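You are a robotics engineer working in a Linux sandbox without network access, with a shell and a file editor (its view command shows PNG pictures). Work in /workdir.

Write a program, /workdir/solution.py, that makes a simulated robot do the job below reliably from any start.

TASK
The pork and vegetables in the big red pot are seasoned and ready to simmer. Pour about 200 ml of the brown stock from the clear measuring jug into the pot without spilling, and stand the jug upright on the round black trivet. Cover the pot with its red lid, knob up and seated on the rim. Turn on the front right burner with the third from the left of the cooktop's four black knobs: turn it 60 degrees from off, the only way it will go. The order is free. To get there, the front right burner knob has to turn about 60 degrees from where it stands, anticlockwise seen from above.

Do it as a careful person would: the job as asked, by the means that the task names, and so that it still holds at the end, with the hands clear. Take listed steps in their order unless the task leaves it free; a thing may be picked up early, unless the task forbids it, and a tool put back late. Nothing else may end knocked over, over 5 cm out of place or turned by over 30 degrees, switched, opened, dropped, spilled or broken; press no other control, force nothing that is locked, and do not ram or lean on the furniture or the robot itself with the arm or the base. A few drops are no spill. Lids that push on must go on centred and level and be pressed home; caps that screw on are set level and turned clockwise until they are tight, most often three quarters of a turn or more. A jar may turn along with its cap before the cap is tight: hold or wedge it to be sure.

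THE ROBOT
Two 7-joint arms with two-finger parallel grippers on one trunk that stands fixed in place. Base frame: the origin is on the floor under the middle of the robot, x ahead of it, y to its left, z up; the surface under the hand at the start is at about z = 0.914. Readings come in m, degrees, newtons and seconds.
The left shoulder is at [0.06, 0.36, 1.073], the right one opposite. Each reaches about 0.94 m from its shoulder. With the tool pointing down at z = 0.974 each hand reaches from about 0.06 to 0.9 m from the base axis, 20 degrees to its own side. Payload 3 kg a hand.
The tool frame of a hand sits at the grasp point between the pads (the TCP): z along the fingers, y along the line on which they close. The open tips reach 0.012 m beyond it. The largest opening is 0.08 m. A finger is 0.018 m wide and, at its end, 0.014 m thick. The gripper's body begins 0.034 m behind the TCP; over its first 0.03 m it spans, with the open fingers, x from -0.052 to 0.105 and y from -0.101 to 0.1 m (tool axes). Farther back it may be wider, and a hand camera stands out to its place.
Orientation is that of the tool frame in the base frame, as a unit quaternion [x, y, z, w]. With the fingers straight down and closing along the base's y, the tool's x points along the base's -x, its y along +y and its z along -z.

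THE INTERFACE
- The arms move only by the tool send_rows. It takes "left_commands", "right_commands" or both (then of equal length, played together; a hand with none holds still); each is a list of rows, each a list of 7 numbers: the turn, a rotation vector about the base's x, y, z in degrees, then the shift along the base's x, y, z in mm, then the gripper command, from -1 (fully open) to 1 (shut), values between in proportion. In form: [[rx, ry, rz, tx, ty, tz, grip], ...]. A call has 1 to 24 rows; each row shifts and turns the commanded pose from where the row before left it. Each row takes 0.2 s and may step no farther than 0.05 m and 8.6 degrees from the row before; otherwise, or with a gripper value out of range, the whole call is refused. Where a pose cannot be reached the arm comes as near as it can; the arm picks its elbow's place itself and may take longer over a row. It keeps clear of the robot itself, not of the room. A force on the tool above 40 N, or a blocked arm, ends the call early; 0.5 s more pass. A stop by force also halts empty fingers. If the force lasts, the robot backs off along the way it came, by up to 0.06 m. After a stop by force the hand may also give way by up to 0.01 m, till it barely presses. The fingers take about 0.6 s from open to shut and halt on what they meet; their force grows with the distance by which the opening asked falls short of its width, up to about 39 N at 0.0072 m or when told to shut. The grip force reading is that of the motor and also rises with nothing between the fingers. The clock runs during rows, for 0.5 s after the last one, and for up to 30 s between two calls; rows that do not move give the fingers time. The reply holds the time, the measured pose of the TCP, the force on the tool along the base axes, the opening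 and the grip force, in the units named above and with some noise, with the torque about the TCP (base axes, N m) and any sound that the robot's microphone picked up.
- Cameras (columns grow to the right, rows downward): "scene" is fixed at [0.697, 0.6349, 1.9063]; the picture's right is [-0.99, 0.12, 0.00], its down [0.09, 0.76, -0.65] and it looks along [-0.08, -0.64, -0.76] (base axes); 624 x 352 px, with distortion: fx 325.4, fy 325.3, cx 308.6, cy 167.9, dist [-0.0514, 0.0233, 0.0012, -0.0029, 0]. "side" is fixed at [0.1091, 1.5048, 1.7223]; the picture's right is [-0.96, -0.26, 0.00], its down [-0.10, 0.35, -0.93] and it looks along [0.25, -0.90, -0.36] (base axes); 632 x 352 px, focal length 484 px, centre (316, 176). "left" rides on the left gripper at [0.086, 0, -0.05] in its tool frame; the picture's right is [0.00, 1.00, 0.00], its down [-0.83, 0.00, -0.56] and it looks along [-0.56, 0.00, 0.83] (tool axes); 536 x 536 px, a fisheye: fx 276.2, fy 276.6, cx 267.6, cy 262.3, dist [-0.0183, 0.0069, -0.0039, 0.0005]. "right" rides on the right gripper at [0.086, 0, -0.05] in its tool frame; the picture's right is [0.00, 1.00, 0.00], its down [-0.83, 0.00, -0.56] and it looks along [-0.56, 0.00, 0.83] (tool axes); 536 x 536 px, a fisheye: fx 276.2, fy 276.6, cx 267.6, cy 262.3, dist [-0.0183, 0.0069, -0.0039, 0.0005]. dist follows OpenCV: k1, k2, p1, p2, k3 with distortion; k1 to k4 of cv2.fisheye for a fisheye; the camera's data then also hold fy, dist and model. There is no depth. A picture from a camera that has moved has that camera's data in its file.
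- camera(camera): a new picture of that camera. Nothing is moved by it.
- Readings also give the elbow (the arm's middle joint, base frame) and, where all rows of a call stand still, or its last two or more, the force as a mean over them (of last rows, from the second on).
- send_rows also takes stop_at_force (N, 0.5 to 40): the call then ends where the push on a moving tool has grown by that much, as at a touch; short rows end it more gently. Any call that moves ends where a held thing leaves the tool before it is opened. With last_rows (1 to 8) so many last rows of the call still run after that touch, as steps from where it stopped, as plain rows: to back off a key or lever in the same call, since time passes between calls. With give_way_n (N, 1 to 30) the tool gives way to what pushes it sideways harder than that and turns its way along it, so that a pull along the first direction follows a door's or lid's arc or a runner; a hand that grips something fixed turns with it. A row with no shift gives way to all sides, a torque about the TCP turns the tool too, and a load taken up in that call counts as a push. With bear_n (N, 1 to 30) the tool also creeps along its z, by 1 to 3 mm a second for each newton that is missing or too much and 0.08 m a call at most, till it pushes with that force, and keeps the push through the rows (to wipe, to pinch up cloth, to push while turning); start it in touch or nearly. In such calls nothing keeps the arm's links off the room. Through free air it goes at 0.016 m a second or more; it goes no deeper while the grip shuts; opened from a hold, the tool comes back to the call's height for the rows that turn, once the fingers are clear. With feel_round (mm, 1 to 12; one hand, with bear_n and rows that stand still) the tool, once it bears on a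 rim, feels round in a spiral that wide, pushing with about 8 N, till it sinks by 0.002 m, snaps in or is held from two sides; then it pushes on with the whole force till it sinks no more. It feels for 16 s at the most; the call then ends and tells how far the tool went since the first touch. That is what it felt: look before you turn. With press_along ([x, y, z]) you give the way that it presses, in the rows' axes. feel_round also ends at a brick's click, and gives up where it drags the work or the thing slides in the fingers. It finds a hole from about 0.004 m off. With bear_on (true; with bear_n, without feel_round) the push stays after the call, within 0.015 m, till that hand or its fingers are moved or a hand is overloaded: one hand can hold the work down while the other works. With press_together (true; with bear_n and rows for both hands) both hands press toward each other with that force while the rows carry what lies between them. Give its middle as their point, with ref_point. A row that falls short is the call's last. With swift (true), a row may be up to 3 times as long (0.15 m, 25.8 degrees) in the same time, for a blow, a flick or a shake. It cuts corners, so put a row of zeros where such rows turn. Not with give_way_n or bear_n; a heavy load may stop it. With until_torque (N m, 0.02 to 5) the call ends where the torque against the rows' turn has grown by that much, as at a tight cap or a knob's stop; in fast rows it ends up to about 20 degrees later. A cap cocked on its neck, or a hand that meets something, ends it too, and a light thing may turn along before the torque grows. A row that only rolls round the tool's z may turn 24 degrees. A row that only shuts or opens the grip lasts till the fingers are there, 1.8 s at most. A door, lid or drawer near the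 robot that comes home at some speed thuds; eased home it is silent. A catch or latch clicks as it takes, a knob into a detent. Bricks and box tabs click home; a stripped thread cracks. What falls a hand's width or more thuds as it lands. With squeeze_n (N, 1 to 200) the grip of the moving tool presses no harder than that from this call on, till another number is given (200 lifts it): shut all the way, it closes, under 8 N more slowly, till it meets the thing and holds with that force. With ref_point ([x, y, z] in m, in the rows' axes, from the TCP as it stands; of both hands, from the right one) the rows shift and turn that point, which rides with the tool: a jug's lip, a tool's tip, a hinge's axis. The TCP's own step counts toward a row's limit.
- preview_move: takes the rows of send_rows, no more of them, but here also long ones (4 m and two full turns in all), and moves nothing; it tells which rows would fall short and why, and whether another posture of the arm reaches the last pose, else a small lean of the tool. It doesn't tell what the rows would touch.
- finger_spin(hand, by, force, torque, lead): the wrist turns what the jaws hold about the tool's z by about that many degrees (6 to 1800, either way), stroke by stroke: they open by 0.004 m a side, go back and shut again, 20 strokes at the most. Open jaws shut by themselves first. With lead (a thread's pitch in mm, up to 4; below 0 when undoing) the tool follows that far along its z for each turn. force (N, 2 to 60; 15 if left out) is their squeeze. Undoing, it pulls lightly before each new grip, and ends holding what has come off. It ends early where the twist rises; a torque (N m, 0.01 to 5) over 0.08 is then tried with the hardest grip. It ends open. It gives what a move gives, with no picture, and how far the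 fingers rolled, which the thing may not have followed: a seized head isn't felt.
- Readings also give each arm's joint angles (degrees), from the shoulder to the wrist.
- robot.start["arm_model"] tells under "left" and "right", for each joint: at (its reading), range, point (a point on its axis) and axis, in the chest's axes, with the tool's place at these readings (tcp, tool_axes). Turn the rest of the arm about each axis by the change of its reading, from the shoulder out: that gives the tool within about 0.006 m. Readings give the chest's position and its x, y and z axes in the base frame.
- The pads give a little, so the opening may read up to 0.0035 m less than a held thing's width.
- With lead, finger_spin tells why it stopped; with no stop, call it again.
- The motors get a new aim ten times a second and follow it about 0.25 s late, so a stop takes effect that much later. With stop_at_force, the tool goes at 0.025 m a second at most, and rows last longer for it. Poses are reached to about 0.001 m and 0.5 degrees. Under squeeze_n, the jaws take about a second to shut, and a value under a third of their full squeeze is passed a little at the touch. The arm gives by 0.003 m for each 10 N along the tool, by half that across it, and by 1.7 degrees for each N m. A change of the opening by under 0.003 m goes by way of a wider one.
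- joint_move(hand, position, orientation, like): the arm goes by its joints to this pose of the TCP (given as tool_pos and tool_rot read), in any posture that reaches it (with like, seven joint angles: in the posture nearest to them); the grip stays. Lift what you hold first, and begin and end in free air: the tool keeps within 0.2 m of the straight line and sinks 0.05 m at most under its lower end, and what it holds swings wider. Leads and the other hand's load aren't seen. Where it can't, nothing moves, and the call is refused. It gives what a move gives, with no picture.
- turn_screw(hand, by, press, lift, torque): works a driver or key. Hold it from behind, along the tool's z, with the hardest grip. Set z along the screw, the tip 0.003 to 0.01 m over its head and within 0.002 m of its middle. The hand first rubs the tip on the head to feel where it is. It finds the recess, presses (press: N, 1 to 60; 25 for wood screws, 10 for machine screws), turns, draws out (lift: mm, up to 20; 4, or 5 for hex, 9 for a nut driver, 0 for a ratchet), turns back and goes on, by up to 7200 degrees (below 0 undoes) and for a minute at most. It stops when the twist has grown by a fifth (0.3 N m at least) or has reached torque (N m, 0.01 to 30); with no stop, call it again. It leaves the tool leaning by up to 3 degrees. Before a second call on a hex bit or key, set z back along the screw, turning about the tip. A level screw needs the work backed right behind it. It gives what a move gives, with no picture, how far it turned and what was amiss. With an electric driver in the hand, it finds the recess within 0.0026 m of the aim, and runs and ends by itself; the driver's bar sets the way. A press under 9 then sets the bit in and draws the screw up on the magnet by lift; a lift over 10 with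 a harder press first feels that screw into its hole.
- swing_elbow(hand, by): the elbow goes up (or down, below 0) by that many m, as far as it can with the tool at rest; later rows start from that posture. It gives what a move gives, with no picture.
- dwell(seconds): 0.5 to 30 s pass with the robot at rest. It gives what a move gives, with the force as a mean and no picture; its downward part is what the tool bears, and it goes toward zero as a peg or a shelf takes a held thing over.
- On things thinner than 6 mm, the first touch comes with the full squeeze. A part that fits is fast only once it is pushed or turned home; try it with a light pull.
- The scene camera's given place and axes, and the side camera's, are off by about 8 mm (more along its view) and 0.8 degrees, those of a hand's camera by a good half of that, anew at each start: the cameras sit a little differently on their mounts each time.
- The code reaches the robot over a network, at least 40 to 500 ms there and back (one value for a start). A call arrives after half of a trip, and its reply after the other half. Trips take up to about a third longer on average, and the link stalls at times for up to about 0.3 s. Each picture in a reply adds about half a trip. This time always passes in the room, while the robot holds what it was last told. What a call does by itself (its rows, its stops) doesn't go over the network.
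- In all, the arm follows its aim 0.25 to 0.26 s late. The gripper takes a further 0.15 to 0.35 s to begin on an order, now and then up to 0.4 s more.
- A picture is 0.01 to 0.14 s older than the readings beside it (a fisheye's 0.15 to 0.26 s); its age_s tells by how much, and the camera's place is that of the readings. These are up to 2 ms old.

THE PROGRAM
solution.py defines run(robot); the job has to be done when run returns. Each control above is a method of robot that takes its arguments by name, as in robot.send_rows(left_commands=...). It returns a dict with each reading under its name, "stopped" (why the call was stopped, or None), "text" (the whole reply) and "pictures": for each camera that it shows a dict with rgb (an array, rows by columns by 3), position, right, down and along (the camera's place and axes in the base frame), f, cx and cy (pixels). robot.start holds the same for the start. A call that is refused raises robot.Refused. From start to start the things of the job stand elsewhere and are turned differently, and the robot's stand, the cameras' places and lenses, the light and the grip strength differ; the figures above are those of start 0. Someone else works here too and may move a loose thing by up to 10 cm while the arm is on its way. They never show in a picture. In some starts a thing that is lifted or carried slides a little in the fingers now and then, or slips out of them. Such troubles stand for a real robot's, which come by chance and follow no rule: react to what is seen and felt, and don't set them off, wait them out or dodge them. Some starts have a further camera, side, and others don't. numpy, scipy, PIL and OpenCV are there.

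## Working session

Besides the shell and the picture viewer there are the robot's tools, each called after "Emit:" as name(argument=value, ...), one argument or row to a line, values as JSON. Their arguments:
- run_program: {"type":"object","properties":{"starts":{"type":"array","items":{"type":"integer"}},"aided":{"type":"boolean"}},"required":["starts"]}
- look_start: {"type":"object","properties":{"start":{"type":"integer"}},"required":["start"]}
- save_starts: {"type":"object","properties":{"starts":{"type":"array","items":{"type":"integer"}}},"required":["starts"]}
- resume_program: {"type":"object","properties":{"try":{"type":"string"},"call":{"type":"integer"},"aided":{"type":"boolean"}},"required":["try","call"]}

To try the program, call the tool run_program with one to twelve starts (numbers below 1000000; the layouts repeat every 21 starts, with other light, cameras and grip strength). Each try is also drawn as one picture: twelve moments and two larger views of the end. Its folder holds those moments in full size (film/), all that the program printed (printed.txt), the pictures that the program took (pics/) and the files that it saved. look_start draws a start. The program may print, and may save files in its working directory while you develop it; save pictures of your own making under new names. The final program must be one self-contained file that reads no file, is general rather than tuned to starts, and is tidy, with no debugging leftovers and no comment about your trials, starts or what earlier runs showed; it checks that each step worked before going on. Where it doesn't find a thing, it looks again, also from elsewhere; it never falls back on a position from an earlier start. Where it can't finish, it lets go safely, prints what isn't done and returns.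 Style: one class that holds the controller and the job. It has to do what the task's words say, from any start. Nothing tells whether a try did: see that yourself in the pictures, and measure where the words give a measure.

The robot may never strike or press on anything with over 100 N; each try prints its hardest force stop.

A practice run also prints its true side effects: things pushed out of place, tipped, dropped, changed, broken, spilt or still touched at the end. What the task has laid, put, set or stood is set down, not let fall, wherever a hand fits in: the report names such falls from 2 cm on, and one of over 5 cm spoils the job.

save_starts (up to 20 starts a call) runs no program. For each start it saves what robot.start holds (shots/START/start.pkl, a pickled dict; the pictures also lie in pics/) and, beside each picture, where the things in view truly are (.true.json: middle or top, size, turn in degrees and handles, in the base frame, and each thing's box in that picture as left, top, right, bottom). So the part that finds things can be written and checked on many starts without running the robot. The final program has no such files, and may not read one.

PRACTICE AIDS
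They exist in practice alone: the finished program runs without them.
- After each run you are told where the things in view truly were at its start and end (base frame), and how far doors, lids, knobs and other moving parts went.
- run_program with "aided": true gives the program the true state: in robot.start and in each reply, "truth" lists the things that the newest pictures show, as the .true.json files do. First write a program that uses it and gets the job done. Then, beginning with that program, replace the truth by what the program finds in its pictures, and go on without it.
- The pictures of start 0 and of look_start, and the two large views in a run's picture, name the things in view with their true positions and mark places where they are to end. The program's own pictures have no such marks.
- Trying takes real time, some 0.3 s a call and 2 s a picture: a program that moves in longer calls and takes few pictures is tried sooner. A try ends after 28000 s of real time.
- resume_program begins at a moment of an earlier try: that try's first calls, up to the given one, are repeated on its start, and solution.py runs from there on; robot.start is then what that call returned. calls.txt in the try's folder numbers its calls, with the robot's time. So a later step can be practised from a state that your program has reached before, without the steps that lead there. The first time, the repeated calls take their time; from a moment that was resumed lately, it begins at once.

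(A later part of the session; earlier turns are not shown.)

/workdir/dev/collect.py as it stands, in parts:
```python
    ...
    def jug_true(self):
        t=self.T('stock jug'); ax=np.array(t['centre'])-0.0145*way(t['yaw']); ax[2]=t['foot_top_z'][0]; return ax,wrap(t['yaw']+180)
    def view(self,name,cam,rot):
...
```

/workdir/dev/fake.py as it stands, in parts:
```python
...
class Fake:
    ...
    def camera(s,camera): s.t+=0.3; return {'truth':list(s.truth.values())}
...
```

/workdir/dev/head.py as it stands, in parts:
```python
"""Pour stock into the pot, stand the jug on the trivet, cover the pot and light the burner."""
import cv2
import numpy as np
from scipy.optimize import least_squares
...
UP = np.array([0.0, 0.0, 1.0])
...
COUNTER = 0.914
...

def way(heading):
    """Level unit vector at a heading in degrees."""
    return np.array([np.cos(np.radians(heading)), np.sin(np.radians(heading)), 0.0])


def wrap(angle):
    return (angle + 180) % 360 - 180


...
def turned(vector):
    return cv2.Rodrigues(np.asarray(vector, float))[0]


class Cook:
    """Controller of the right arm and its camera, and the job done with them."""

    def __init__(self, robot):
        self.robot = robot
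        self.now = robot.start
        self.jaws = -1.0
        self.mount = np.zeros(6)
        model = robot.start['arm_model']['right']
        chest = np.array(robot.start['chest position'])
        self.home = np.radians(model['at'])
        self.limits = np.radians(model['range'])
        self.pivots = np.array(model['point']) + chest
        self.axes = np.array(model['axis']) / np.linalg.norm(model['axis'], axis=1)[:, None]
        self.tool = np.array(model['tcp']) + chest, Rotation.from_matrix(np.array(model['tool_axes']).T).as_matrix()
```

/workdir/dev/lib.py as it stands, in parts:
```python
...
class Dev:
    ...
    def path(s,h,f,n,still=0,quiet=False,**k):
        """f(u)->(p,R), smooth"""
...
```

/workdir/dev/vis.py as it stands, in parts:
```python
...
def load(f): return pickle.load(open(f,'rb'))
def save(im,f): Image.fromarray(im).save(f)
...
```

```bash
cd /workdir; for d in runs/013_*; do echo == $d; grep -v "jug in\|snap" $d/log.txt | tail -5 | cut -c1-60; tail -1 $d/calls.txt | cut -c1-200; done; grep -v snap runs/013_start118/log.txt | sed -n 60,100p | cut -c1-170
```

```text
== runs/013_start102
 68.1  352 join [ 0.5067 -0.1022  1.2734] F [-0.5, 0.1, -5.8
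 71.8  470 send [ 0.6011 -0.334   1.2861] F [-0.6, 0.2, -6.7
 74.7  634 send [ 0.7128 -0.3572  1.2316] F [-0.2, 0.1, -6.2
 76.5  842 send [ 0.7236 -0.3604  1.2333] F [-0.6, -0.1, -5.
FAILED the controller broke the call off; the robot may have
51 76.5 s send_rows
== runs/013_start104
 83.0  446 dwel [ 0.7243 -0.3598  1.2345] F [-0.9, -0.2, -5.
w0 6.12
 86.4  904 send [ 0.7479 -0.3657  1.2371] F [-0.9, -0.2, -4.
 87.9 1145 send [ 0.7233 -0.359   1.2339] F [-0.3, 0.1, -5.2
FAILED the controller broke the call off; the robot may have
55 87.9 s send_rows
== runs/013_start107
 75.2  320 send [ 0.7135 -0.3565  1.23  ] F [-0.9, -1.0, -5.
 77.0  391 send [ 0.725  -0.3601  1.2329] F [-0.5, 0.2, -6.4
 83.7  428 dwel [ 0.7249 -0.36    1.2328] F [0.3, 0.5, -6.6]
w0 6.0
FAILED the controller broke the call off; the robot may have
54 83.7 s dwell
== runs/013_start110
 81.3  446 dwel [ 0.7257 -0.3607  1.2329] F [-0.3, 0.8, -6.1
w0 6.0
 84.7  911 send [ 0.749  -0.3663  1.2354] F [0.5, 0.1, -4.4]
 86.4 1198 send [ 0.7234 -0.3595  1.2323] F [0.2, -0.2, -5.0
FAILED the controller broke the call off; the robot may have
54 86.4 s send_rows
== runs/013_start113
 92.3  488 dwel [ 0.7237 -0.3597  1.2342] F [0.1, 0.3, -5.5]
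w0 6.08
 95.8  952 send [ 0.7472 -0.3656  1.2369] F [-0.4, 0.5, -5.3
 97.9 1284 send [ 0.7239 -0.3595  1.2338] F [0.6, -0.7, -4.5
FAILED the controller broke the call off; the robot may have
56 97.9 s send_rows
== runs/013_start114
 72.3  303 send [ 0.6637 -0.3576  1.2311] F [0.2, 0.2, -5.5]
 74.0  370 send [ 0.674  -0.3587  1.2339] F [-0.5, -0.2, -5.
 80.6  420 dwel [ 0.6739 -0.3588  1.2339] F [-0.4, 0.2, -7.1
w0 5.99
FAILED the controller broke the call off; the robot may have
53 80.6 s dwell
== runs/013_start115
 65.5  209 join [0.5311 0.0252 1.2701] F [0.7, 0.3, -5.8] M 
 70.1  299 send [ 0.6012 -0.3322  1.2852] F [0.1, -0.9, -5.9
 73.1  414 send [ 0.7123 -0.358   1.228 ] F [0.4, 0.0, -6.1]
 74.9  485 send [ 0.7221 -0.36    1.2331] F [0.3, -0.5, -5.2
FAILED the controller broke the call off; the robot may have
50 74.9 s send_rows
== runs/013_start116
 80.5  417 dwel [ 0.7747 -0.3601  1.2345] F [1.5, 0.2, -7.1]
w0 5.92
 83.9  884 send [ 0.7966 -0.3647  1.2384] F [1.0, 0.3, -4.9]
 85.4 1117 send [ 0.7745 -0.3597  1.2348] F [-0.1, 1.0, -4.9
FAILED the controller broke the call off; the robot may have
54 85.4 s send_rows
== runs/013_start117
 71.0  358 send [ 0.6614 -0.3213  1.229 ] F [-0.3, 0.5, -5.6
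 73.0  426 send [ 0.6738 -0.3214  1.233 ] F [0.1, -0.3, -5.9
 79.6  493 dwel [ 0.6738 -0.3214  1.2333] F [0.5, 0.0, -5.6]
w0 5.96
FAILED the controller broke the call off; the robot may have
54 79.6 s dwell
== runs/013_start118
211.0 2673 send [ 0.6695 -0.328   0.9411] F [0.9, -0.3, 0.4]
212.4 2682 send [ 0.6559 -0.3308  0.9883] F [0.1, 0.7, -0.7]
213.9 2690 send [ 0.6255 -0.3008  1.0479] F [0.3, 0.3, -0.6]
216.0 2696 join [ 0.6831 -0.3427  1.0548] F [0.1, -0.4, -0.4
218.1 2703 join [ 0.4999 -0.2003  1.2498] F [-0.5, -0.6, -0.
130 218.1 s joint_move
== runs/013_start119
 78.0  390 send [ 0.7126 -0.3194  1.2293] F [-0.4, -1.1, -5.
 80.0  456 send [ 0.7215 -0.3204  1.2336] F [0.5, 0.7, -5.7]
 86.7  493 dwel [ 0.7215 -0.3205  1.2336] F [-0.2, -0.2, -5.
w0 6.0
FAILED the controller broke the call off; the robot may have
52 86.7 s dwell
== runs/013_start120
w0 5.95
 61.5  844 send [ 0.7945 -0.3252  1.2353] F [0.0, -1.2, -4.5
      heard thud
 63.2 1145 send [ 0.7711 -0.3209  1.2338] F [0.5, 0.2, -4.7]
FAILED the controller broke the call off; the robot may have
42 63.2 s send_rows
111.7 1989 send [0.4452 0.0652 1.2605] F [-0.2, 0.4, -4.2] M [-0.02, 0.12, -0.02] mF  g 31.9 w 0.0219 q [   2  -25   45  127  -37   31 -112] m47 elb -0.305   
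112.8 1996 join [0.4459 0.0647 1.2608] F [0.1, -0.1, -3.4] M [-0.05, 0.12, 0.03] mF  g 31.7 w 0.0219 q [  10  -22   38  126  -44   34 -107] m48 elb -0.321   
      jug in hand: centre [-14.   0.  74.] handle [-94.  -0.  80.] tilt 31 (meant 32) w 0.0219 Mh -0.126 dc 0.0325
115.2 2008 send [0.4406 0.1171 1.1585] F [0.4, -0.7, -4.1] M [-0.04, 0.16, -0.03] mF  g 32.5 w 0.0219 q [ -1 -11  54 126 -70  30 -83] m47 elb -0.291   
117.0 2017 dwel [0.4406 0.117  1.1586] F [-0.2, 0.6, -3.3] M [-0.03, 0.14, 0.02] mF [0.0, -0.01, -4.11] g 32.3 w 0.0219 q [ -1 -11  54 126 -70  30 -83] m47 elb -0.291   
      jug in hand: centre [-14.  -0.  74.] handle [-95.   0.  80.] tilt 30 (meant 30) w 0.0219 Mh -0.143 dc 0.0353
119.2 2025 send [0.4866 0.2201 1.1437] F [1.4, 0.3, -4.2] M [0.0, 0.15, 0.02] mF  g 32.0 w 0.0219 q [ 11  22  56 103 -89  53 -81] m70 elb -0.264   
122.0 2042 dwel [0.4864 0.2201 1.1438] F [-0.9, 0.1, -3.3] M [-0.03, 0.15, -0.02] mF [0.26, 0.04, -3.85] g 32.2 w 0.0219 q [ 11  22  56 103 -89  53 -81] m70 elb -0.264   
      jug in hand: centre [-14.  -0.  73.] handle [-94.   0.  80.] tilt 30 (meant 30) w 0.0219 Mh -0.153 dc 0.0345
124.7 2053 send [0.4857 0.2208 1.109 ] F [0.1, -0.3, -3.4] M [0.02, 0.03, -0.01] mF  g 32.3 w 0.0219 q [ 12  25  56 105 -94  54 -76] m69 elb -0.257  stopped in row 10 (ri
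      jug in hand: centre [-14.  -0.  73.] handle [-94.   0.  80.] tilt 29 (meant 30) w 0.0219 Mh -0.025 dc 0.0353
   landed [0.5 1.3 0.5]
127.3 2065 send [0.4438 0.2113 1.09  ] F [0.1, -0.1, -4.2] M [-0.05, 0.21, 0.03] mF  g 31.7 w 0.0219 q [  17   21   53  115 -110   63  -58] m54 elb -0.249   
      jug in hand: centre [-13.  -1.  73.] handle [-94.  -0.  80.] tilt 15 (meant 15) w 0.0219 Mh -0.216 dc 0.0554
130.1 2081 send [0.4065 0.2017 1.0605] F [0.3, -0.7, -1.5] M [-0.03, 0.14, -0.02] mF  g 31.9 w 0.0219 q [  25   23   50  123 -124   81  -44] m40 elb -0.230   
      jug in hand: centre [-14.  -1.  72.] handle [-94.   0.  80.] tilt 0 (meant 0) w 0.0219 Mh -0.143 dc 0.0714
132.3 2090 send [0.4062 0.2017 1.0595] F [-0.7, -0.1, -0.7] M [0.0, 0.06, 0.07] mF [-0.25, -0.33, -0.75] g 32.3 w 0.0219 q [  26   23   49  123 -124   81  -44] m40 elb -0
      jug in hand: centre [-15.  -1.  71.] handle [-95.   0.  80.] tilt 0 (meant 0) w 0.0219 Mh -0.059 dc 0.0717
   height 0.12750000000000006
134.5 2095 send [0.4062 0.2017 1.0596] F [0.3, -0.2, 0.2] M [0.03, 0.01, 0.04] mF [-0.09, 0.03, -0.07] g 0.0 w 0.0698 q [  26   23   49  123 -124   81  -44] m40 elb -0.23
136.1 2102 send [0.3677 0.1915 1.0587] F [0.3, 0.4, 0.2] M [-0.04, 0.0, 0.0] mF  g 0.0 w 0.0698 q [  27   20   51  127 -120   84  -42] m44 elb -0.229   
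   jug off [0. 0. 0.]
137.9 2108 send [0.3671 0.1917 1.1494] F [-0.7, 0.4, 0.4] M [0.0, -0.05, 0.0] mF  g 0.0 w 0.0698 q [  23    7   54  125 -112   72  -49] m49 elb -0.267   
139.6 2113 join [0.3846 0.1953 1.1609] F [0.0, 0.1, 0.4] M [0.02, 0.0, 0.01] mF  g 0.0 w 0.0698 q [-10   7  81 117 -83  54 -74] m57 elb -0.286   
141.1 2116 join [0.4005 0.1996 1.1724] F [-1.2, -0.4, -0.6] M [-0.01, -0.02, 0.0] mF  g 0.0 w 0.0698 q [ -8  32  89 103 -68  72 -96] m67 elb -0.302   
143.1 2123 send [0.4005 0.1996 1.1719] F [0.3, -0.2, 0.1] M [-0.03, 0.06, -0.03] mF [0.15, -0.02, -0.12] g 0.1 w 0.0799 q [ -8  32  89 103 -68  72 -96] m67 elb -0.302   
144.8 2128 join [0.4196 0.1605 1.1736] F [-0.1, -0.6, -0.1] M [-0.02, -0.02, -0.02] mF  g 0.1 w 0.0799 q [ -19    3   81  111  -39   50 -110] m63 elb -0.288   
146.0 2131 join [0.4385 0.1221 1.176 ] F [-0.1, 0.4, 0.0] M [0.03, -0.01, 0.01] mF  g 0.0 w 0.0799 q [ -15  -12   68  118  -22   42 -122] m56 elb -0.277   
147.1 2134 join [0.4749 0.0444 1.1808] F [-0.1, 0.3, 0.0] M [-0.03, -0.01, -0.01] mF  g 0.0 w 0.0799 q [ -12  -21   55  126  -12   35 -133] m47 elb -0.283   
148.5 2137 join [ 0.5487 -0.1099  1.1889] F [0.3, 0.1, 0.8] M [-0.03, 0.01, -0.03] mF  g 0.0 w 0.0799 q [ -19  -28   46  136    0   25 -152] m37 elb -0.274   
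149.7 2139 join [ 0.6224 -0.2646  1.1972] F [-0.2, 0.6, 0.2] M [-0.05, -0.01, 0.0] mF  g 0.1 w 0.0799 q [ -24  -20   32  136   -5   16 -159] m37 elb -0.303   
150.9 2142 join [ 0.6961 -0.4188  1.2059] F [-0.2, 1.5, 0.2] M [0.0, 0.0, -0.04] mF  g 0.1 w 0.0799 q [ -30   -6   24  126  -10   11 -165] m43 elb -0.352   
152.9 2150 join [ 0.5651 -0.404   1.1797] F [-0.2, -0.5, 0.0] M [-0.01, 0.0, 0.0] mF  g 0.0 w 0.0799 q [ -19  -27   16  142  -32   29 -121] m31 elb -0.317   
154.4 2153 join [ 0.4347 -0.3891  1.155 ] F [0.8, 0.3, 0.1] M [0.02, 0.02, 0.01] mF  g 0.1 w 0.0799 q [  0 -42   8 152 -35  61 -96] m22 elb -0.348   
156.4 2160 join [ 0.4567 -0.4139  1.0253] F [0.2, -0.9, -0.3] M [0.0, 0.0, 0.01] mF  g 0.1 w 0.0799 q [  7 -24   3 158 -70  57 -56] m15 elb -0.361   
158.8 2168 send [ 0.4722 -0.4524  0.9779] F [0.3, -0.3, 0.3] M [-0.01, -0.04, 0.01] mF  g 0.1 w 0.0799 q [  2 -14  -1 157 -81  51 -48] m17 elb -0.361   
160.7 2177 send [ 0.4721 -0.4523  0.978 ] F [-0.3, 0.0, 0.2] M [-0.1, 0.33, -0.27] mF [0.12, 0.03, 0.32] g 32.2 w 0.053 q [  2 -14  -1 157 -81  51 -48] m17 elb -0.361   
162.1 2182 send [ 0.471  -0.4464  0.9968] F [0.2, -0.6, -18.3] M [-0.03, -0.01, 0.0] mF  g 32.3 w 0.053 q [  3 -18   0 157 -78  52 -51] m17 elb -0.362   
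163.2 2185 dwel [ 0.4712 -0.4463  0.9972] F [0.3, 0.1, -16.1] M [-0.01, 0.0, 0.04] mF [-0.04, -0.08, -16.67] g 31.9 w 0.053 q [  3 -18   0 157 -78  52 -51] m17 elb -0.362
weight 16.67
      lid in hand [-0.2  0.3 -1.2] [ -0.2   0.3 -30.2] 0 [0.933, 1.002] w 0.053
```

```bash
cd /workdir; grep -v "snap" runs/013_start118/log.txt | sed -n 40,62p | cut -c1-175; echo; grep -v snap runs/013_start120/log.txt | tail -22 | cut -c1-175; cat runs/013_start120/printed.txt | tail -5; uptime
```

```text
      jug in hand: centre [-14.  -0.  73.] handle [-93.  -0.  80.] tilt 43 (meant 44) w 0.0219 Mh -0.085 dc 0.0148
 73.7  407 send [ 0.678  -0.3984  1.2341] F [-0.9, -0.1, -5.6] M [0.0, -0.01, 0.03] mF  g 32.2 w 0.0219 q [   4   -9   -6  119  -19   33 -153] m55 elb -0.366   
 80.3  457 dwel [ 0.6779 -0.3984  1.2345] F [1.2, -1.4, -6.0] M [0.0, 0.05, 0.0] mF [0.04, -0.07, -6.03] g 32.2 w 0.0219 q [   4   -9   -6  119  -19   33 -153] m55 elb -0.366 
w0 6.03
      jug in hand: centre [-14.  -0.  73.] handle [-94.  -0.  80.] tilt 49 (meant 50) w 0.0219 Mh -0.048 dc 0.0044
 83.7  918 send [ 0.7007 -0.4058  1.2374] F [0.4, -0.5, -4.6] M [-0.04, -0.06, -0.02] mF [0.05, 0.02, -5.23] g 31.7 w 0.0219 q [   5   -1   -7  105   -9   49 -162] m47 elb -0.
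      jug in hand: centre [-14.  -1.  73.] handle [-94.   0.  80.] tilt 61 (meant 61) w 0.0219 Mh 0.069 dc -0.0130
 85.3 1207 send [ 0.6774 -0.399   1.2332] F [-0.3, -0.5, -5.1] M [0.01, 0.03, 0.0] mF  g 32.1 w 0.0219 q [   4   -9   -6  118  -18   33 -154] m55 elb -0.365   
 91.9 1520 dwel [ 0.6778 -0.3991  1.233 ] F [0.1, 0.9, -4.9] M [-0.03, 0.03, 0.02] mF [-0.01, 0.02, -4.75] g 31.9 w 0.0219 q [   4   -9   -6  119  -18   33 -154] m55 elb -0.36
POUR tilt 61.5 out 130.47910295616722
      jug in hand: centre [-14.  -0.  73.] handle [-94.   0.  80.] tilt 50 (meant 50) w 0.0219 Mh -0.020 dc 0.0043
 95.7 1790 send [ 0.7071 -0.4073  1.2375] F [0.0, 0.4, -3.7] M [0.01, -0.06, -0.02] mF [0.01, 0.03, -4.14] g 32.0 w 0.0219 q [   5    2   -8  100   -7   54 -164] m45 elb -0.36
      jug in hand: centre [-14.  -1.  73.] handle [-94.   0.  79.] tilt 64 (meant 64) w 0.0219 Mh 0.055 dc -0.0176
 97.5 1918 send [ 0.6764 -0.3988  1.2341] F [-1.4, 0.2, -4.1] M [0.02, 0.0, 0.0] mF  g 32.0 w 0.0219 q [   4   -9   -6  119  -20   33 -153] m55 elb -0.368   
104.1 1951 dwel [ 0.6766 -0.3987  1.234 ] F [-0.2, 0.6, -3.7] M [-0.02, 0.01, -0.03] mF [0.03, -0.02, -3.94] g 32.4 w 0.0219 q [   4   -9   -6  119  -20   33 -153] m55 elb -0.
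POUR tilt 64.2808358817533 out 213.04791029561676
      jug in hand: centre [-14.  -1.  73.] handle [-94.  -0.  80.] tilt 49 (meant 50) w 0.0219 Mh -0.004 dc 0.0049
106.5 1973 send [ 0.5449 -0.3598  1.2889] F [0.0, -0.5, -4.8] M [0.04, 0.11, -0.01] mF  g 31.9 w 0.0219 q [   0  -37    1  142  -34   25 -138] m32 elb -0.356   
      jug in hand: centre [-13.  -1.  73.] handle [-94.   0.  79.] tilt 34 (meant 35) w 0.0219 Mh -0.117 dc 0.0286
trivet heading -40.0
111.7 1989 send [0.4452 0.0652 1.2605] F [-0.2, 0.4, -4.2] M [-0.02, 0.12, -0.02] mF  g 31.9 w 0.0219 q [   2  -25   45  127  -37   31 -112] m47 elb -0.305   
112.8 1996 join [0.4459 0.0647 1.2608] F [0.1, -0.1, -3.4] M [-0.05, 0.12, 0.03] mF  g 31.7 w 0.0219 q [  10  -22   38  126  -44   34 -107] m48 elb -0.321   
      jug in hand: centre [-14.   0.  74.] handle [-94.  -0.  80.] tilt 31 (meant 32) w 0.0219 Mh -0.126 dc 0.0325

 35.8  110 send [ 0.6175 -0.0574  1.0931] F [-1.5, 0.9, 0.8] M [0.23, 0.05, 0.03] mF  g 32.1 w 0.0219 q [ 23   8  17 115 -71  58 -69] m58 elb -0.292   
      jug in hand: centre [-14.  -1.  73.] handle [-94.  -1.  79.] tilt 33 (meant 33) w 0.0219 Mh -0.159 dc 0.0308
 37.0  117 send [ 0.6176 -0.0597  1.1107] F [1.4, 0.0, -6.1] M [0.09, 0.19, -0.03] mF  g 32.1 w 0.0218 q [ 23   7  17 115 -70  59 -70] m59 elb -0.295   
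 38.7  121 dwel [ 0.6175 -0.0596  1.1107] F [-0.6, 1.3, -6.0] M [0.07, 0.16, 0.0] mF [-0.32, 0.13, -5.98] g 32.4 w 0.0218 q [ 23   7  17 115 -70  59 -70] m59 elb -0.295   
weight 5.98
      jug in hand: centre [-13.  -1.  74.] handle [-95.  -1.  80.] tilt 32 (meant 33) w 0.0218 Mh -0.173 dc 0.0320
 41.4  134 send [ 0.6186 -0.0585  1.2731] F [-0.2, 0.2, -6.6] M [0.1, 0.15, 0.0] mF  g 31.9 w 0.0218 q [ 23   1  18 102 -59  67 -90] m72 elb -0.305   
      jug in hand: centre [-13.  -1.  73.] handle [-94.  -1.  79.] tilt 32 (meant 33) w 0.0218 Mh -0.180 dc 0.0315
 42.9  141 join [ 0.6187 -0.0584  1.2729] F [-0.5, -0.9, -5.9] M [0.1, 0.16, 0.05] mF  g 31.1 w 0.0218 q [ 23   1  18 102 -59  67 -90] m72 elb -0.305   
 46.5  205 send [ 0.6482 -0.3008  1.2876] F [-0.8, 0.1, -5.5] M [0.04, 0.16, 0.01] mF  g 31.5 w 0.0218 q [  18  -17  -10  124  -37   26 -138] m50 elb -0.380   
      jug in hand: centre [-14.  -1.  73.] handle [-94.  -1.  80.] tilt 37 (meant 38) w 0.0218 Mh -0.164 dc 0.0232
 49.5  268 send [ 0.7609 -0.3216  1.2292] F [0.3, -0.2, -5.5] M [0.01, 0.07, -0.03] mF  g 32.8 w 0.0218 q [  18    5  -15  107  -19   24 -153] m55 elb -0.348   
      jug in hand: centre [-14.  -1.  73.] handle [-94.  -1.  80.] tilt 43 (meant 44) w 0.0218 Mh -0.071 dc 0.0143
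 51.4  335 send [ 0.7727 -0.3206  1.2344] F [0.1, -0.4, -6.4] M [0.01, 0.05, 0.01] mF  g 31.9 w 0.0218 q [  17    8  -14   99  -11   35 -159] m49 elb -0.343   
 58.0  385 dwel [ 0.7729 -0.3209  1.2344] F [-0.5, -0.7, -6.3] M [-0.02, 0.04, -0.02] mF [-0.04, -0.03, -5.95] g 32.0 w 0.0218 q [  17    8  -13   99  -11   35 -159] m49 elb -
w0 5.95
      jug in hand: centre [-14.  -1.  74.] handle [-94.  -1.  80.] tilt 50 (meant 50) w 0.0218 Mh -0.036 dc 0.0050
 61.5  844 send [ 0.7945 -0.3252  1.2353] F [0.0, -1.2, -4.5] M [-0.04, -0.05, 0.01] mF [0.19, -0.04, -5.07] g 31.9 w 0.0218 q [  14   17  -12   82   -4   54 -166] m42 elb -0.
      heard thud
      jug in hand: centre [-14.  -1.  73.] handle [-94.  -1.  80.] tilt 61 (meant 61) w 0.0218 Mh 0.056 dc -0.0125
 63.2 1145 send [ 0.7711 -0.3209  1.2338] F [0.5, 0.2, -4.7] M [0.01, 0.02, -0.03] mF  g 31.8 w 0.0218 q [  17    8  -13   99  -12   35 -159] m49 elb -0.340   
FAILED the controller broke the call off; the robot may have moved
FAILED the controller broke the call off; the robot may have moved

 23:17:02 up  5:56,  0 users,  load average: 0.00, 0.00, 0.00
```

```bash
cd /workdir; for d in runs/013_*; do echo == $d; grep -v "jug in\|snap" $d/log.txt | awk '$3 ~ /^(send|dwel|join)$/ {if (t) printf "%s:%.1fs/%ds ", $3,$1-c,$2-t; c=$1; t=$2} END{print ""}' | tr ' ' '\n' | tail -9 | tr '\n' ' '; echo; done; echo; grep -v "jug in\|snap" runs/013_start118/log.txt | awk '$3 ~ /^(send|dwel|join)$/ {if (t && $2-t>30) printf "%s@%s:%.1fs/%ds ", $3,$1,$1-c,$2-t; c=$1; t=$2} END{print ""}'; ls -la --time-style=full-iso runs/013_start102 | head -20
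```

```text
== runs/013_start102
send:1.2s/5s dwel:1.6s/4s send:2.6s/67s join:1.5s/45s join:1.4s/36s send:3.7s/118s send:2.9s/164s send:1.8s/208s  
== runs/013_start104
join:1.5s/6s join:1.3s/5s send:4.0s/42s send:2.9s/76s send:1.7s/63s dwel:6.6s/46s send:3.4s/458s send:1.5s/241s  
== runs/013_start107
dwel:1.6s/4s send:2.7s/13s join:1.6s/6s join:1.4s/4s send:3.6s/41s send:3.2s/67s send:1.8s/71s dwel:6.7s/37s  
== runs/013_start110
send:2.7s/12s join:1.9s/7s send:3.3s/30s send:3.1s/80s send:2.1s/78s dwel:6.7s/54s send:3.4s/465s send:1.7s/287s  
== runs/013_start113
join:1.6s/6s join:1.5s/5s send:4.2s/52s send:3.4s/89s send:2.1s/76s dwel:6.8s/40s send:3.5s/464s send:2.1s/332s  
== runs/013_start114
dwel:1.6s/4s send:2.5s/12s join:1.5s/6s join:1.3s/5s send:3.2s/39s send:3.0s/58s send:1.7s/67s dwel:6.6s/50s  
== runs/013_start115
send:3.5s/19s send:1.5s/5s dwel:1.6s/5s send:2.7s/13s join:1.8s/5s send:4.6s/90s send:3.0s/115s send:1.8s/71s  
== runs/013_start116
send:2.6s/14s join:1.6s/6s send:3.8s/26s send:2.9s/74s send:1.7s/63s dwel:6.5s/43s send:3.4s/467s send:1.5s/233s  
== runs/013_start117
send:2.7s/10s join:1.7s/6s join:1.2s/4s join:1.2s/3s send:3.2s/84s send:3.1s/75s send:2.0s/68s dwel:6.6s/67s  
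== runs/013_start118
send:3.1s/14s send:2.4s/11s send:3.8s/18s send:2.3s/11s send:1.4s/9s send:1.5s/8s join:2.1s/6s join:2.1s/7s  
== runs/013_start119
dwel:1.7s/5s send:2.9s/14s join:1.6s/6s join:1.4s/4s send:3.6s/89s send:3.3s/91s send:2.0s/66s dwel:6.7s/37s  
== runs/013_start120
send:2.7s/13s join:1.5s/7s send:3.6s/64s send:3.0s/63s send:1.9s/67s dwel:6.6s/50s send:3.5s/459s send:1.7s/301s  

send@68.9:5.0s/68s send@71.9:3.0s/65s send@73.7:1.8s/66s dwel@80.3:6.6s/50s send@83.7:3.4s/461s send@85.3:1.6s/289s dwel@91.9:6.6s/313s send@95.7:3.8s/270s send@97.5:1.8s/128s dwel@104.1:6.6s/33s send@179.1:2.3s/97s send@181.7:2.6s/222s 
total 16680
drwxr-xr-x  4 agent agent    4096 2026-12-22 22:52:23.435945130 +0000 .
drwxr-xr-x 27 agent agent    4096 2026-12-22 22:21:19.976028816 +0000 ..
-rw-r--r--  1 agent agent     964 1970-01-01 00:00:00.000000000 +0000 calls.txt
drwxr-xr-x  2 agent agent    4096 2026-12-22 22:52:23.423945131 +0000 film
-rw-r--r--  1 agent agent 1394827 1970-01-01 00:00:00.000000000 +0000 film.png
-rw-r--r--  1 agent agent    6354 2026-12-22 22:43:24.171969348 +0000 log.txt
drwxr-xr-x  2 agent agent    4096 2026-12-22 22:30:58.940636638 +0000 pics
-rw-r--r--  1 agent agent      68 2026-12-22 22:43:24.171969348 +0000 printed.txt
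-rw-r--r--  1 agent agent  864227 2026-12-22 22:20:25.873776289 +0000 snap_01_A.pkl
-rw-r--r--  1 agent agent  864952 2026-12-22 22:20:36.048696807 +0000 snap_02_B.pkl
-rw-r--r--  1 agent agent  865666 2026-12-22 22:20:49.128030201 +0000 snap_03_C.pkl
-rw-r--r--  1 agent agent  865801 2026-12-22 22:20:57.308760412 +0000 snap_04_D.pkl
-rw-r--r--  1 agent agent  865836 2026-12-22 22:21:07.055240565 +0000 snap_05_J0.pkl
-rw-r--r--  1 agent agent  866072 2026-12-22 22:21:15.104682368 +0000 snap_06_J1.pkl
-rw-r--r--  1 agent agent  866494 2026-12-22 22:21:21.367680165 +0000 snap_07_J2.pkl
-rw-r--r--  1 agent agent  866525 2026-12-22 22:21:30.692382397 +0000 snap_08_J3.pkl
-rw-r--r--  1 agent agent  866614 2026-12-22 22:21:45.796923924 +0000 snap_09_T0.pkl
-rw-r--r--  1 agent agent  866614 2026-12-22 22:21:52.498396469 +0000 snap_10_T1.pkl
-rw-r--r--  1 agent agent  866876 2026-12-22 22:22:34.684025461 +0000 snap_11_K0.pkl
```

```bash
cd /workdir; python - <<'E'
import glob,os,re
for d in sorted(glob.glob('runs/013_*')):
    L=open(d+'/log.txt').read().split('\n'); 
    rows=[l.split() for l in L if re.match(r'\s*[\d.]+\s+\d+ (send|dwel|join)',l)]
    # t0 from first snap
    i=[k for k,l in enumerate(L) if 'snap A' in l][0]; tA=float(L[i-1].split()[1]); t0=os.path.getmtime(d+'/snap_01_A.pkl')-tA-3
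    end=os.path.getmtime(d+'/log.txt')-t0
    print(d,'last ok at',rows[-1][1],'end',round(end),'failing call took',round(end-float(rows[-1][1])), 'film at',round(os.path.getmtime(d+'/film')-t0), [l.strip() for l in L if 'heard' in l])
E
tail -4 runs/013_start104/calls.txt; tail -3 runs/013_start107/calls.txt
```

```text
runs/013_start102 last ok at 842 end 1393 failing call took 551 film at 1933 []
runs/013_start104 last ok at 1145 end 1660 failing call took 515 film at 1805 []
runs/013_start107 last ok at 428 end 985 failing call took 557 film at 1587 []
runs/013_start110 last ok at 1198 end 1720 failing call took 522 film at 2088 []
runs/013_start113 last ok at 1284 end 1794 failing call took 510 film at 2159 []
runs/013_start114 last ok at 420 end 990 failing call took 570 film at 1706 []
runs/013_start115 last ok at 485 end 1015 failing call took 530 film at 1466 []
runs/013_start116 last ok at 1117 end 1636 failing call took 519 film at 2016 []
runs/013_start117 last ok at 493 end 1074 failing call took 581 film at 1809 []
runs/013_start118 last ok at 2703 end 2699 failing call took -4 film at 2785 []
runs/013_start119 last ok at 493 end 1070 failing call took 577 film at 1715 []
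runs/013_start120 last ok at 1145 end 1670 failing call took 525 film at 2044 ['heard thud']
52 83.0 s dwell
53 86.4 s send_rows
54 86.5 s camera
55 87.9 s send_rows
52 75.3 s camera
53 77.0 s send_rows
54 83.7 s dwell
```

View /workdir/runs/013_start120/film.png

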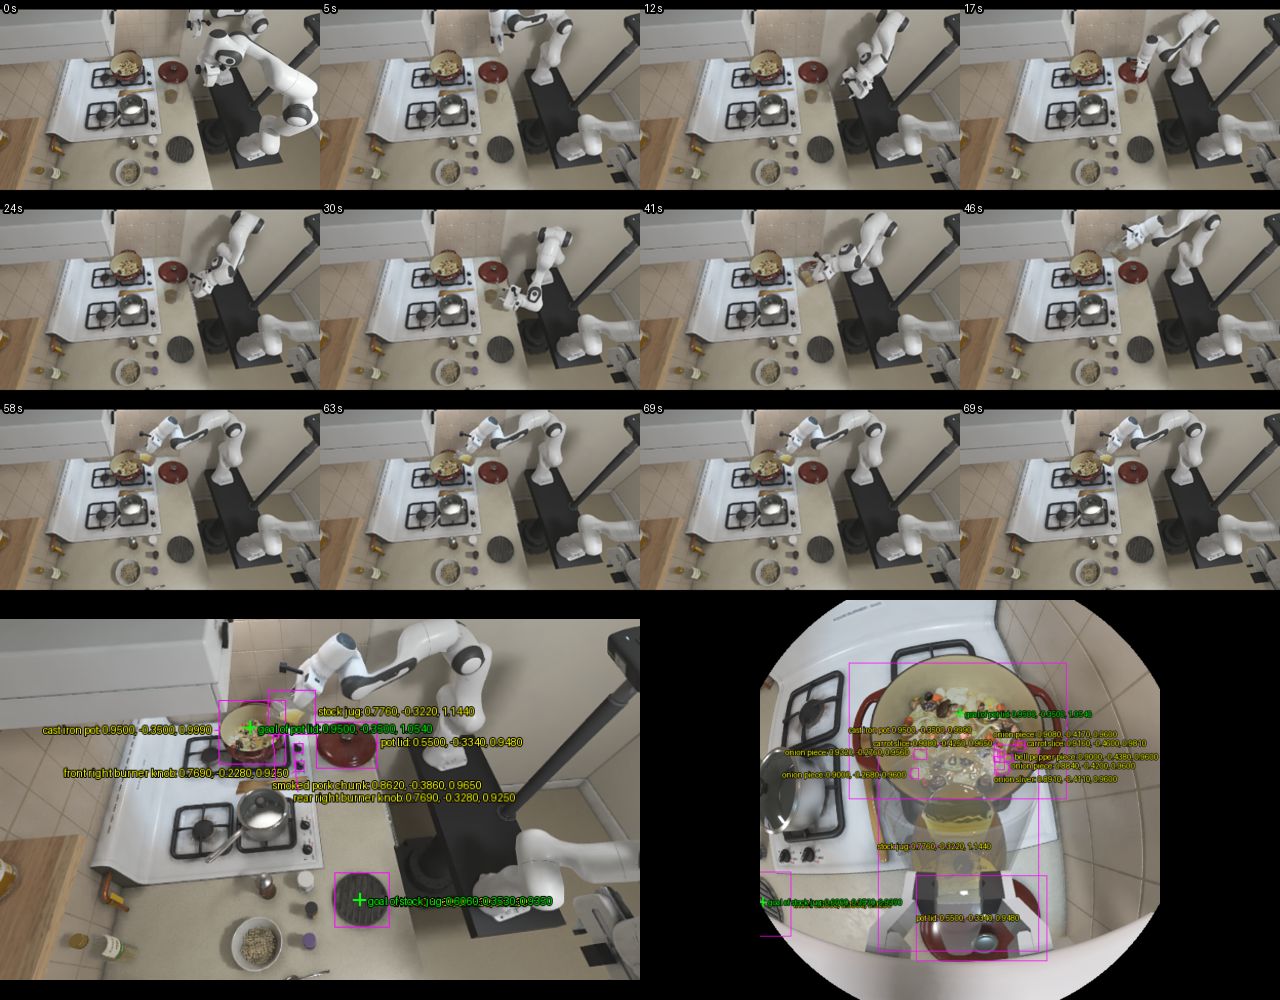

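```bash
cd /workdir; grep -l MOVED runs/013_*/log.txt; for d in runs/013_*; do echo "== $d g $(grep -o 'g 3[0-9.]*\|g 2[0-9.]*\|g 4[0-9.]*' $d/log.txt | sed -n 8p) $(grep spun $d/log.txt)"; grep "jug in hand" $d/log.txt | sed 's/ *jug in hand: centre //; s/handle \[[^]]*\]//; s/w 0.*//; s/tilt //; s/(meant /(/; s/\.//g; s/  */ /g' | head -12 | tr '\n' ';'; echo; done; grep "lid in hand" runs/013_start118/log.txt
```

```text
== runs/013_start102 g g 21.2    spun: off [0. 0. 0.] 0
[-14 1 72] 0 (0) ;[-15 0 73] 0 (0) ;[-14 -1 73] 33 (33) ;[-15 -1 73] 33 (33) ;[-21 -1 62] 40 (33) ;[-23 -1 60] 47 (38) ;[-23 -2 59] 53 (44) ;
== runs/013_start104 g g 25.7    spun: off [ 1. -0.  0.] 1
[-14 -0 72] 0 (1) ;[-14 0 73] 0 (0) ;[-14 -1 73] 33 (33) ;[-13 0 73] 32 (33) ;[-13 -1 73] 32 (33) ;[-14 -0 73] 38 (38) ;[-14 -1 73] 43 (44) ;[-14 -0 73] 49 (50) ;[-14 -1 73] 62 (62) ;
== runs/013_start107 g g 41.2    spun: off [ 1. -1.  0.] 0
[-14 -1 73] 0 (0) ;[-15 -1 73] 0 (0) ;[-14 0 74] 33 (34) ;[-14 1 74] 32 (33) ;[-14 1 74] 32 (33) ;[-13 1 74] 37 (38) ;[-14 0 74] 43 (44) ;[-14 1 73] 49 (50) ;
== runs/013_start110 g g 28.1    spun: off [0. 2. 0.] 1
[-15 1 72] 0 (0) ;[-15 1 72] 0 (0) ;[-14 -1 73] 33 (33) ;[-14 -0 74] 32 (33) ;[-14 -1 73] 33 (33) ;[-15 -0 73] 38 (38) ;[-15 -1 73] 43 (44) ;[-15 -1 73] 50 (50) ;[-15 -1 73] 61 (61) ;
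== runs/013_start113 g g 41.1    spun: off [0. 0. 0.] 0
[-14 0 73] 0 (0) ;[-14 1 73] 0 (0) ;[-13 0 74] 33 (34) ;[-13 1 73] 32 (33) ;[-14 0 74] 31 (33) ;[-14 1 74] 37 (38) ;[-14 1 74] 43 (44) ;[-13 0 74] 49 (50) ;[-13 0 74] 60 (62) ;
== runs/013_start114 g g 33.6    spun: off [-0.  0.  0.] 1
[-15 0 72] 0 (0) ;[-15 0 73] 0 (0) ;[-14 -1 74] 33 (33) ;[-14 -1 74] 32 (33) ;[-14 -0 74] 32 (33) ;[-15 -0 73] 38 (38) ;[-15 -0 73] 43 (44) ;[-14 -0 72] 50 (50) ;
== runs/013_start115 g g 43.7    spun: off [ 2. -0.  0.] -1
[-15 0 72] 0 (0) ;[-15 1 73] 0 (0) ;[-15 -0 73] 33 (33) ;[-15 0 73] 32 (33) ;[-14 0 73] 33 (33) ;[-17 -0 69] 41 (38) ;[-17 -0 69] 46 (44) ;
== runs/013_start116 g g 38.4    spun: off [-1. -0.  0.] 0
[-14 -1 73] 0 (0) ;[-14 -0 72] 0 (0) ;[-14 1 74] 33 (33) ;[-14 1 74] 32 (33) ;[-14 1 74] 32 (33) ;[-14 1 73] 37 (38) ;[-14 1 74] 43 (44) ;[-14 1 73] 49 (50) ;[-15 1 73] 61 (61) ;
== runs/013_start117 g g 26.0    spun: off [-1. -0.  0.] 0
[-15 -0 73] 0 (0) ;[-15 -0 73] 0 (0) ;[-14 -1 73] 33 (33) ;[-14 -0 73] 32 (33) ;[-14 -1 73] 32 (33) ;[-16 -1 70] 39 (38) ;[-16 -1 70] 45 (44) ;[-16 -1 70] 51 (50) ;
== runs/013_start118 g g 32.1    spun: off [-0. -1.  0.] -1
[-14 -1 72] 0 (0) ;[-14 -0 72] 0 (0) ;[-14 -0 74] 32 (33) ;[-13 -1 74] 32 (33) ;[-14 -0 73] 32 (33) ;[-14 -0 73] 38 (38) ;[-14 -0 73] 43 (44) ;[-14 -0 73] 49 (50) ;[-14 -1 73] 61 (61) ;[-14 -0 73] 50 (50) ;[-14 -1 73] 64 (64) ;[-14 -1 73] 49 (50) ;
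== runs/013_start119 g g 22.0    spun: off [-2.  1.  0.] 0
[-15 1 73] 0 (0) ;[-15 1 72] 0 (0) ;[-14 -0 73] 33 (33) ;[-14 -0 73] 32 (33) ;[-14 -0 73] 33 (33) ;[-15 -1 72] 39 (38) ;[-15 0 71] 44 (44) ;[-15 0 71] 51 (50) ;
== runs/013_start120 g g 32.8 
[-14 -1 73] 33 (33) ;[-13 -1 74] 32 (33) ;[-13 -1 73] 32 (33) ;[-14 -1 73] 37 (38) ;[-14 -1 73] 43 (44) ;[-14 -1 74] 50 (50) ;[-14 -1 73] 61 (61) ;
      lid in hand [-0.2  0.3 -1.2] [ -0.2   0.3 -30.2] 0 [0.933, 1.002] w 0.053
      lid in hand [ 0.2  0.3 -0.7] [  0.2   0.3 -29.7] 0 [1.103, 1.172] w 0.053
      lid in hand [-0.3 -0.1 -1.3] [ -0.3  -0.1 -30.3] 1 [1.107, 1.179] w 0.053
      lid in hand [-1.1  0.4 -1.4] [ -0.1   0.4 -30.4] 1 [1.075, 1.148] w 0.053
      lid in hand [-0.3  0.3 -1.3] [ -0.3   0.3 -30.3] 0 [1.062, 1.133] w 0.053
      lid in hand [-0.8  0.3 -0.9] [  0.2   0.3 -29.9] 0 [1.062, 1.132] w 0.053
      lid in hand [-0.2  0.2 -0.8] [ -0.2   0.2 -29.8] 0 [1.05, 1.118] w 0.053
```

```bash
cd /workdir; cat > dev/vision.py <<'E'

    # ------------------------------------------------------------------ pictures

    def look(self):
        return self.develop(self.robot.camera(camera='right')['pictures']['right'], self.now['right_gripper_width'])

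    @staticmethod
    def develop(picture, opening):
        """Adds the logarithm of the colours to a picture, blank where it shows the hand or nothing."""
        rows, columns = np.indices(picture['rgb'].shape[:2])
        u, v = np.abs(columns - picture['cx']), rows - picture['cy']
        inner = 1330 * opening - 16
        fingers = (v > 58) & (u > inner) & (u < inner + 72 + 0.7 * (v - 58))
        hidden = fingers | (v > 168 - u ** 2 / 1400) | (np.hypot(u, v) > 272)
        log = np.log(picture['rgb'].astype(np.float32) + 10)
        return dict(picture, log=np.where(hidden[..., None], np.nan, log).astype(np.float32))

    def eye(self, picture, mount=None):
        """Place and axes of the camera, corrected for how it sits on its mount."""
        mount = self.mount if mount is None else mount
        axes = np.array([picture['right'], picture['down'], picture['along']]).T
        return picture['position'] + axes @ mount[:3], axes @ turned(mount[3:])

    def sample(self, picture, points):
        """The log colours at which a grid of points in the room shows in a picture."""
        place, axes = self.eye(picture)
        rays = ((points - place) @ axes).astype(np.float32)
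        off = np.maximum(np.hypot(rays[..., 0], rays[..., 1]), 1e-9)
        angle = np.arctan2(off, rays[..., 2])
        scale = angle * np.polyval([*picture['dist'][::-1], 1], angle ** 2) / off
        u, v = picture['f'] * rays[..., 0] * scale + picture['cx'], picture['fy'] * rays[..., 1] * scale + picture['cy']
        return cv2.remap(picture['log'], u.astype(np.float32), v.astype(np.float32), cv2.INTER_LINEAR,
                         borderValue=(np.nan,) * 3)

    @staticmethod
    def plane(low, high, height, pitch):
        """A level grid of points; x runs along its rows."""
        x, y = np.meshgrid(np.arange(low[0], high[0], pitch), np.arange(low[1], high[1], pitch))
        return np.dstack([x, y, np.full_like(x, height)])

    def grain_matches(self, pictures):
        """Pairs of camera rays that meet in the same patch of the counter's grain."""
        pitch, half, span = 0.0012, 18, 12
        grid, maps = self.plane((0.33, -0.65), (0.8, 0.45), COUNTER, pitch), []
        for picture in pictures:
            grey = self.sample(picture, grid) @ np.float32(BRIGHT)
            grain = cv2.GaussianBlur(grey, (0, 0), 1) - cv2.GaussianBlur(grey, (0, 0), 4)
            rough = cv2.blur(np.float32(~(np.abs(grain) < 0.05)), (2 * half + 1, 2 * half + 1))
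            maps.append((np.clip(np.nan_to_num(grain), -0.025, 0.025), rough < 0.02))
        pairs, rays, edge = [], [], half + span
        for i, j in itertools.combinations(range(len(pictures)), 2):
            usable = (maps[i][1] & maps[j][1])[edge:-edge:half, edge:-edge:half]
            for row, column in np.argwhere(usable) * half + edge:
                fit = cv2.matchTemplate(maps[j][0][row - edge:row + edge + 1, column - edge:column + edge + 1],
                                        maps[i][0][row - half:row + half + 1, column - half:column + half + 1],
                                        cv2.TM_CCOEFF_NORMED)
                _, top, _, (u, v) = cv2.minMaxLoc(fit)
                rivals = cv2.circle(fit.copy(), (u, v), 4, -1, -1)
                if top > 0.3 and 0 < min(u, v) and max(u, v) < 2 * span and rivals.max() < 0.72 * top:
                    offset = pitch * np.array([summit(fit[v], u) - span, summit(fit[:, u], v) - span, 0])
                    eyes = self.eye(pictures[i]), self.eye(pictures[j])
                    pairs.append((i, j))
                    rays.append([(grid[row, column] + k * offset - eyes[k][0]) @ eyes[k][1] for k in (0, 1)])
        return np.array(pairs), np.array(rays)

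    def calibrate(self, pictures):
        """Finds how the camera sits on its mount. Returns how many patches agree with the result."""
        def misfit(mount):
            places, axes = (np.array(part)[pairs] for part in zip(*[self.eye(picture, mount) for picture in pictures]))
            ways = np.einsum('nkij,nkj->nki', axes, rays)
            hits = places + ways * ((COUNTER - places[..., 2]) / ways[..., 2])[..., None]
            return np.r_[(hits[:, 0, :2] - hits[:, 1, :2]).ravel() / 0.0004, mount / 0.012]

        for _ in range(2):
            pairs, rays = self.grain_matches(pictures)
            if len(pairs) < 10:
                return 0
            for scale in (10, 3, 1):
                self.mount = least_squares(misfit, self.mount, loss='cauchy', f_scale=scale, x_scale=0.005).x
        return int((np.abs(misfit(self.mount)[:-6]).reshape(-1, 2).max(1) < 2).sum())
E
python - <<'E'
s=open('/workdir/dev/head.py').read()
s=s.replace("import cv2\n","import itertools\n\nimport cv2\n")
s=s.replace("\n\ndef way(heading)","\nBRIGHT = np.array([0.3, 0.5, 0.2])\n\n\ndef way(heading)",1)
s=s.replace("class Cook:",'''def summit(values, at):
    """Where the parabola through a local maximum and its neighbours peaks."""
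    before, top, after = values[at - 1:at + 2]
    return at + 0.5 * (after - before) / max(2 * top - before - after, 1e-9)


class Cook:''')
open('/workdir/dev/head.py','w').write(s)
E
cat > dev/lab.py <<'E'
import sys,pickle,glob,os,time,numpy as np,cv2,warnings
from PIL import Image
G={}
exec(''.join(open(f'/workdir/dev/{n}.py').read() for n in ('head','motion','vision','find') if os.path.exists(f'/workdir/dev/{n}.py')),G)
globals().update({k:v for k,v in G.items() if not k.startswith('__')})
class R0: start=pickle.load(open('/workdir/shots/0/start.pkl','rb'))
RUNS=sorted(glob.glob('/workdir/runs/012_*')+glob.glob('/workdir/runs/013_*'))
class Run:
    def __init__(s,d):
        s.d=d; s.n=d.split('start')[-1]; s.c=Cook(R0); s.cache={}
        if os.path.exists(d+'/mount.npy'): s.c.mount=np.load(d+'/mount.npy')
    def __getitem__(s,k):
        if k not in s.cache:
            f=sorted(glob.glob(f'{s.d}/snap_*_{k}.pkl'))
            if not f: return None
            p=pickle.load(open(f[-1],'rb')); s.cache[k]=Cook.develop(p,p['opening'])
        return s.cache[k]
    def pics(s,ks): return [s[k] for k in ks.split() if s[k] is not None]
def runs(): return (Run(d) for d in RUNS)
def jug(p):
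    t=p['truth']['stock jug']; ax=np.array(t['centre'])-0.0145*way(t['yaw']); ax[2]=t['foot_top_z'][0]; return ax,wrap(t['yaw']+180)
def mont(ims,cols,name='m',labels=None):
    ims=[np.ascontiguousarray(np.clip(np.nan_to_num(i),0,255).astype(np.uint8)) for i in ims]; ims=[np.ascontiguousarray(np.dstack([i]*3)) if i.ndim==2 else i for i in ims]
    for i,l in zip(ims,labels or []): cv2.putText(i,str(l),(3,12),0,0.45,(255,255,0),1)
    while len(ims)%cols: ims.append(ims[0]*0)
    Image.fromarray(np.vstack([np.hstack(ims[i:i+cols]) for i in range(0,len(ims),cols)])).save(f'/workdir/v/{name}.png')
E
cat > dev/t1.py <<'E'
from lab import *
for r in runs():
    out=[]
    for ks in('A B C D','A B C D J0 J1 J2 J3'):
        r.c.mount=np.zeros(6); t=time.time(); n=r.c.calibrate(r.pics(ks)); m=r.c.mount
        out.append('%4d %s %s %.1fs'%(n,(m[:3]*1000).round(1),np.degrees(m[3:]).round(2),time.time()-t))
    np.save(r.d+'/mount.npy',m); print(r.n,' | '.join(out),flush=True)
E
cd dev; python t1.py
```

```text
27  120 [-2.  -4.2 -6.1] [-1.23 -0.06 -0.7 ] 0.8s | 1145 [ 0.8 -1.2 -6.8] [-0.84 -0.39 -0.7 ] 2.9s
40  300 [1.3 0.  5.7] [ 0.1   0.16 -0.15] 0.9s | 1201 [0.9 0.3 5.3] [ 0.13  0.19 -0.16] 2.6s
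43  423 [ 4.4  2.5 -1.8] [-0.07  0.32  0.26] 0.8s | 2348 [ 4.4  2.2 -2.2] [-0.1   0.31  0.24] 3.5s
7  393 [ 1.7 -1.9 -2.7] [-0.34 -0.18 -0.26] 1.0s | 1291 [ 0.5  0.  -2.3] [-0.11 -0.03 -0.4 ] 2.9s
102  380 [0.7 0.5 6.5] [-0.22  0.28  0.69] 0.9s | 1472 [0.7 1.1 6.1] [-0.15  0.28  0.63] 3.4s
104  211 [-1.  -3.3 -8.8] [-0.72  0.06 -0.27] 1.2s |  623 [  0.2  -1.2 -10.1] [-0.43 -0.12 -0.21] 3.4s
107  257 [0.5 2.8 1. ] [-0.4  -0.41 -0.09] 0.8s | 1700 [-0.4  3.1  1.7] [-0.36 -0.31 -0.04] 3.9s
110  240 [-0.  -3.2 -3. ] [-0.28  0.33  0.01] 0.8s |  749 [-1.5 -3.4 -3.5] [-0.3   0.45  0.12] 2.0s
113  580 [-1.  -2.9  9. ] [ 0.15 -0.19  0.  ] 0.9s | 2445 [-1.2 -2.6  9.2] [ 0.18 -0.17 -0.02] 3.0s
114  159 [ 1.5 -3.6  1.1] [ 0.24  0.18 -0.56] 0.8s |  586 [ 1.  -3.4  1. ] [ 0.27  0.24 -0.52] 2.8s
115  292 [-0.1 -1.1  5.1] [-0.15  0.05  0.21] 1.0s | 1300 [-0.  -0.6  4.9] [-0.08  0.05  0.18] 3.4s
116  394 [ 4.2 -0.1 -1. ] [0.2  0.29 0.06] 0.8s | 1157 [ 4.1 -0.9 -1. ] [0.12 0.3  0.1 ] 2.9s
117  108 [ 3.  -0.8  9.6] [-0.32 -0.33  0.2 ] 0.7s |  588 [ 2.6 -0.2  8.9] [-0.27 -0.31  0.16] 3.0s
118  299 [ 6.4 -6.1  3.2] [-0.46 -0.13 -0.12] 1.0s | 1302 [ 5.3 -5.2  3.3] [-0.35  0.02 -0.12] 5.3s
119  346 [-2.4 -8.3 -5.5] [-0.09 -0.19  0.26] 0.8s | 1771 [-2.1 -7.5 -5.9] [-0.01 -0.22  0.22] 3.0s
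120  422 [ 1.  -5.6 -0.7] [0.13 0.46 0.58] 0.9s | 1273 [ 0.9 -5.8 -0.9] [0.1  0.46 0.58] 2.9s
```

```bash
cd /workdir/dev; cat > t2.py <<'E'
from lab import *
def polar(r,p,c,r0,r1,n=90):
    a=np.linspace(0,2*np.pi,240,endpoint=False); rad=np.linspace(r0,r1,n)
    P=c+rad[:,None,None]*np.stack([np.cos(a),np.sin(a),0*a],1)[None]
    return np.exp(r.c.sample(p,P))-10
ims=[];lab=[]
for d in RUNS[:4]+RUNS[13:14]:
    r=Run(d)
    p=r['J0']; ims.append(polar(r,p,jug(p)[0]+0.06*UP,0.036,0.066)); lab.append('stock 36-66')
    p=r['J3']; ims.append(polar(r,p,jug(p)[0]+0.06*UP,0.036,0.066)); lab.append('J3')
    p=r['C']; c=np.array(p['truth']['trivet']['centre']); c[2]=0.932; ims.append(polar(r,p,c,0.075,0.105)); lab.append('triv 75-105')
    p=r['L0']; c=np.array(p['truth']['pot lid']['centre']); c[2]=0.921; ims.append(polar(r,p,c,0.121,0.151)); lab.append('lid 121-151')
    p=r['L1']; c[2]=0.981; ims.append(polar(r,p,c,0.012,0.042)); lab.append('cap 12-42')
    p=r['Q0']; c=np.array(p['truth']['red pot rim']['top']); ims.append(polar(r,p,c,0.118,0.148)); lab.append('pot 118-148')
mont([cv2.resize(i,None,fx=1.3,fy=1.5) for i in ims],6,labels=lab)
E
python t2.py
```

```text
(no output)
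```

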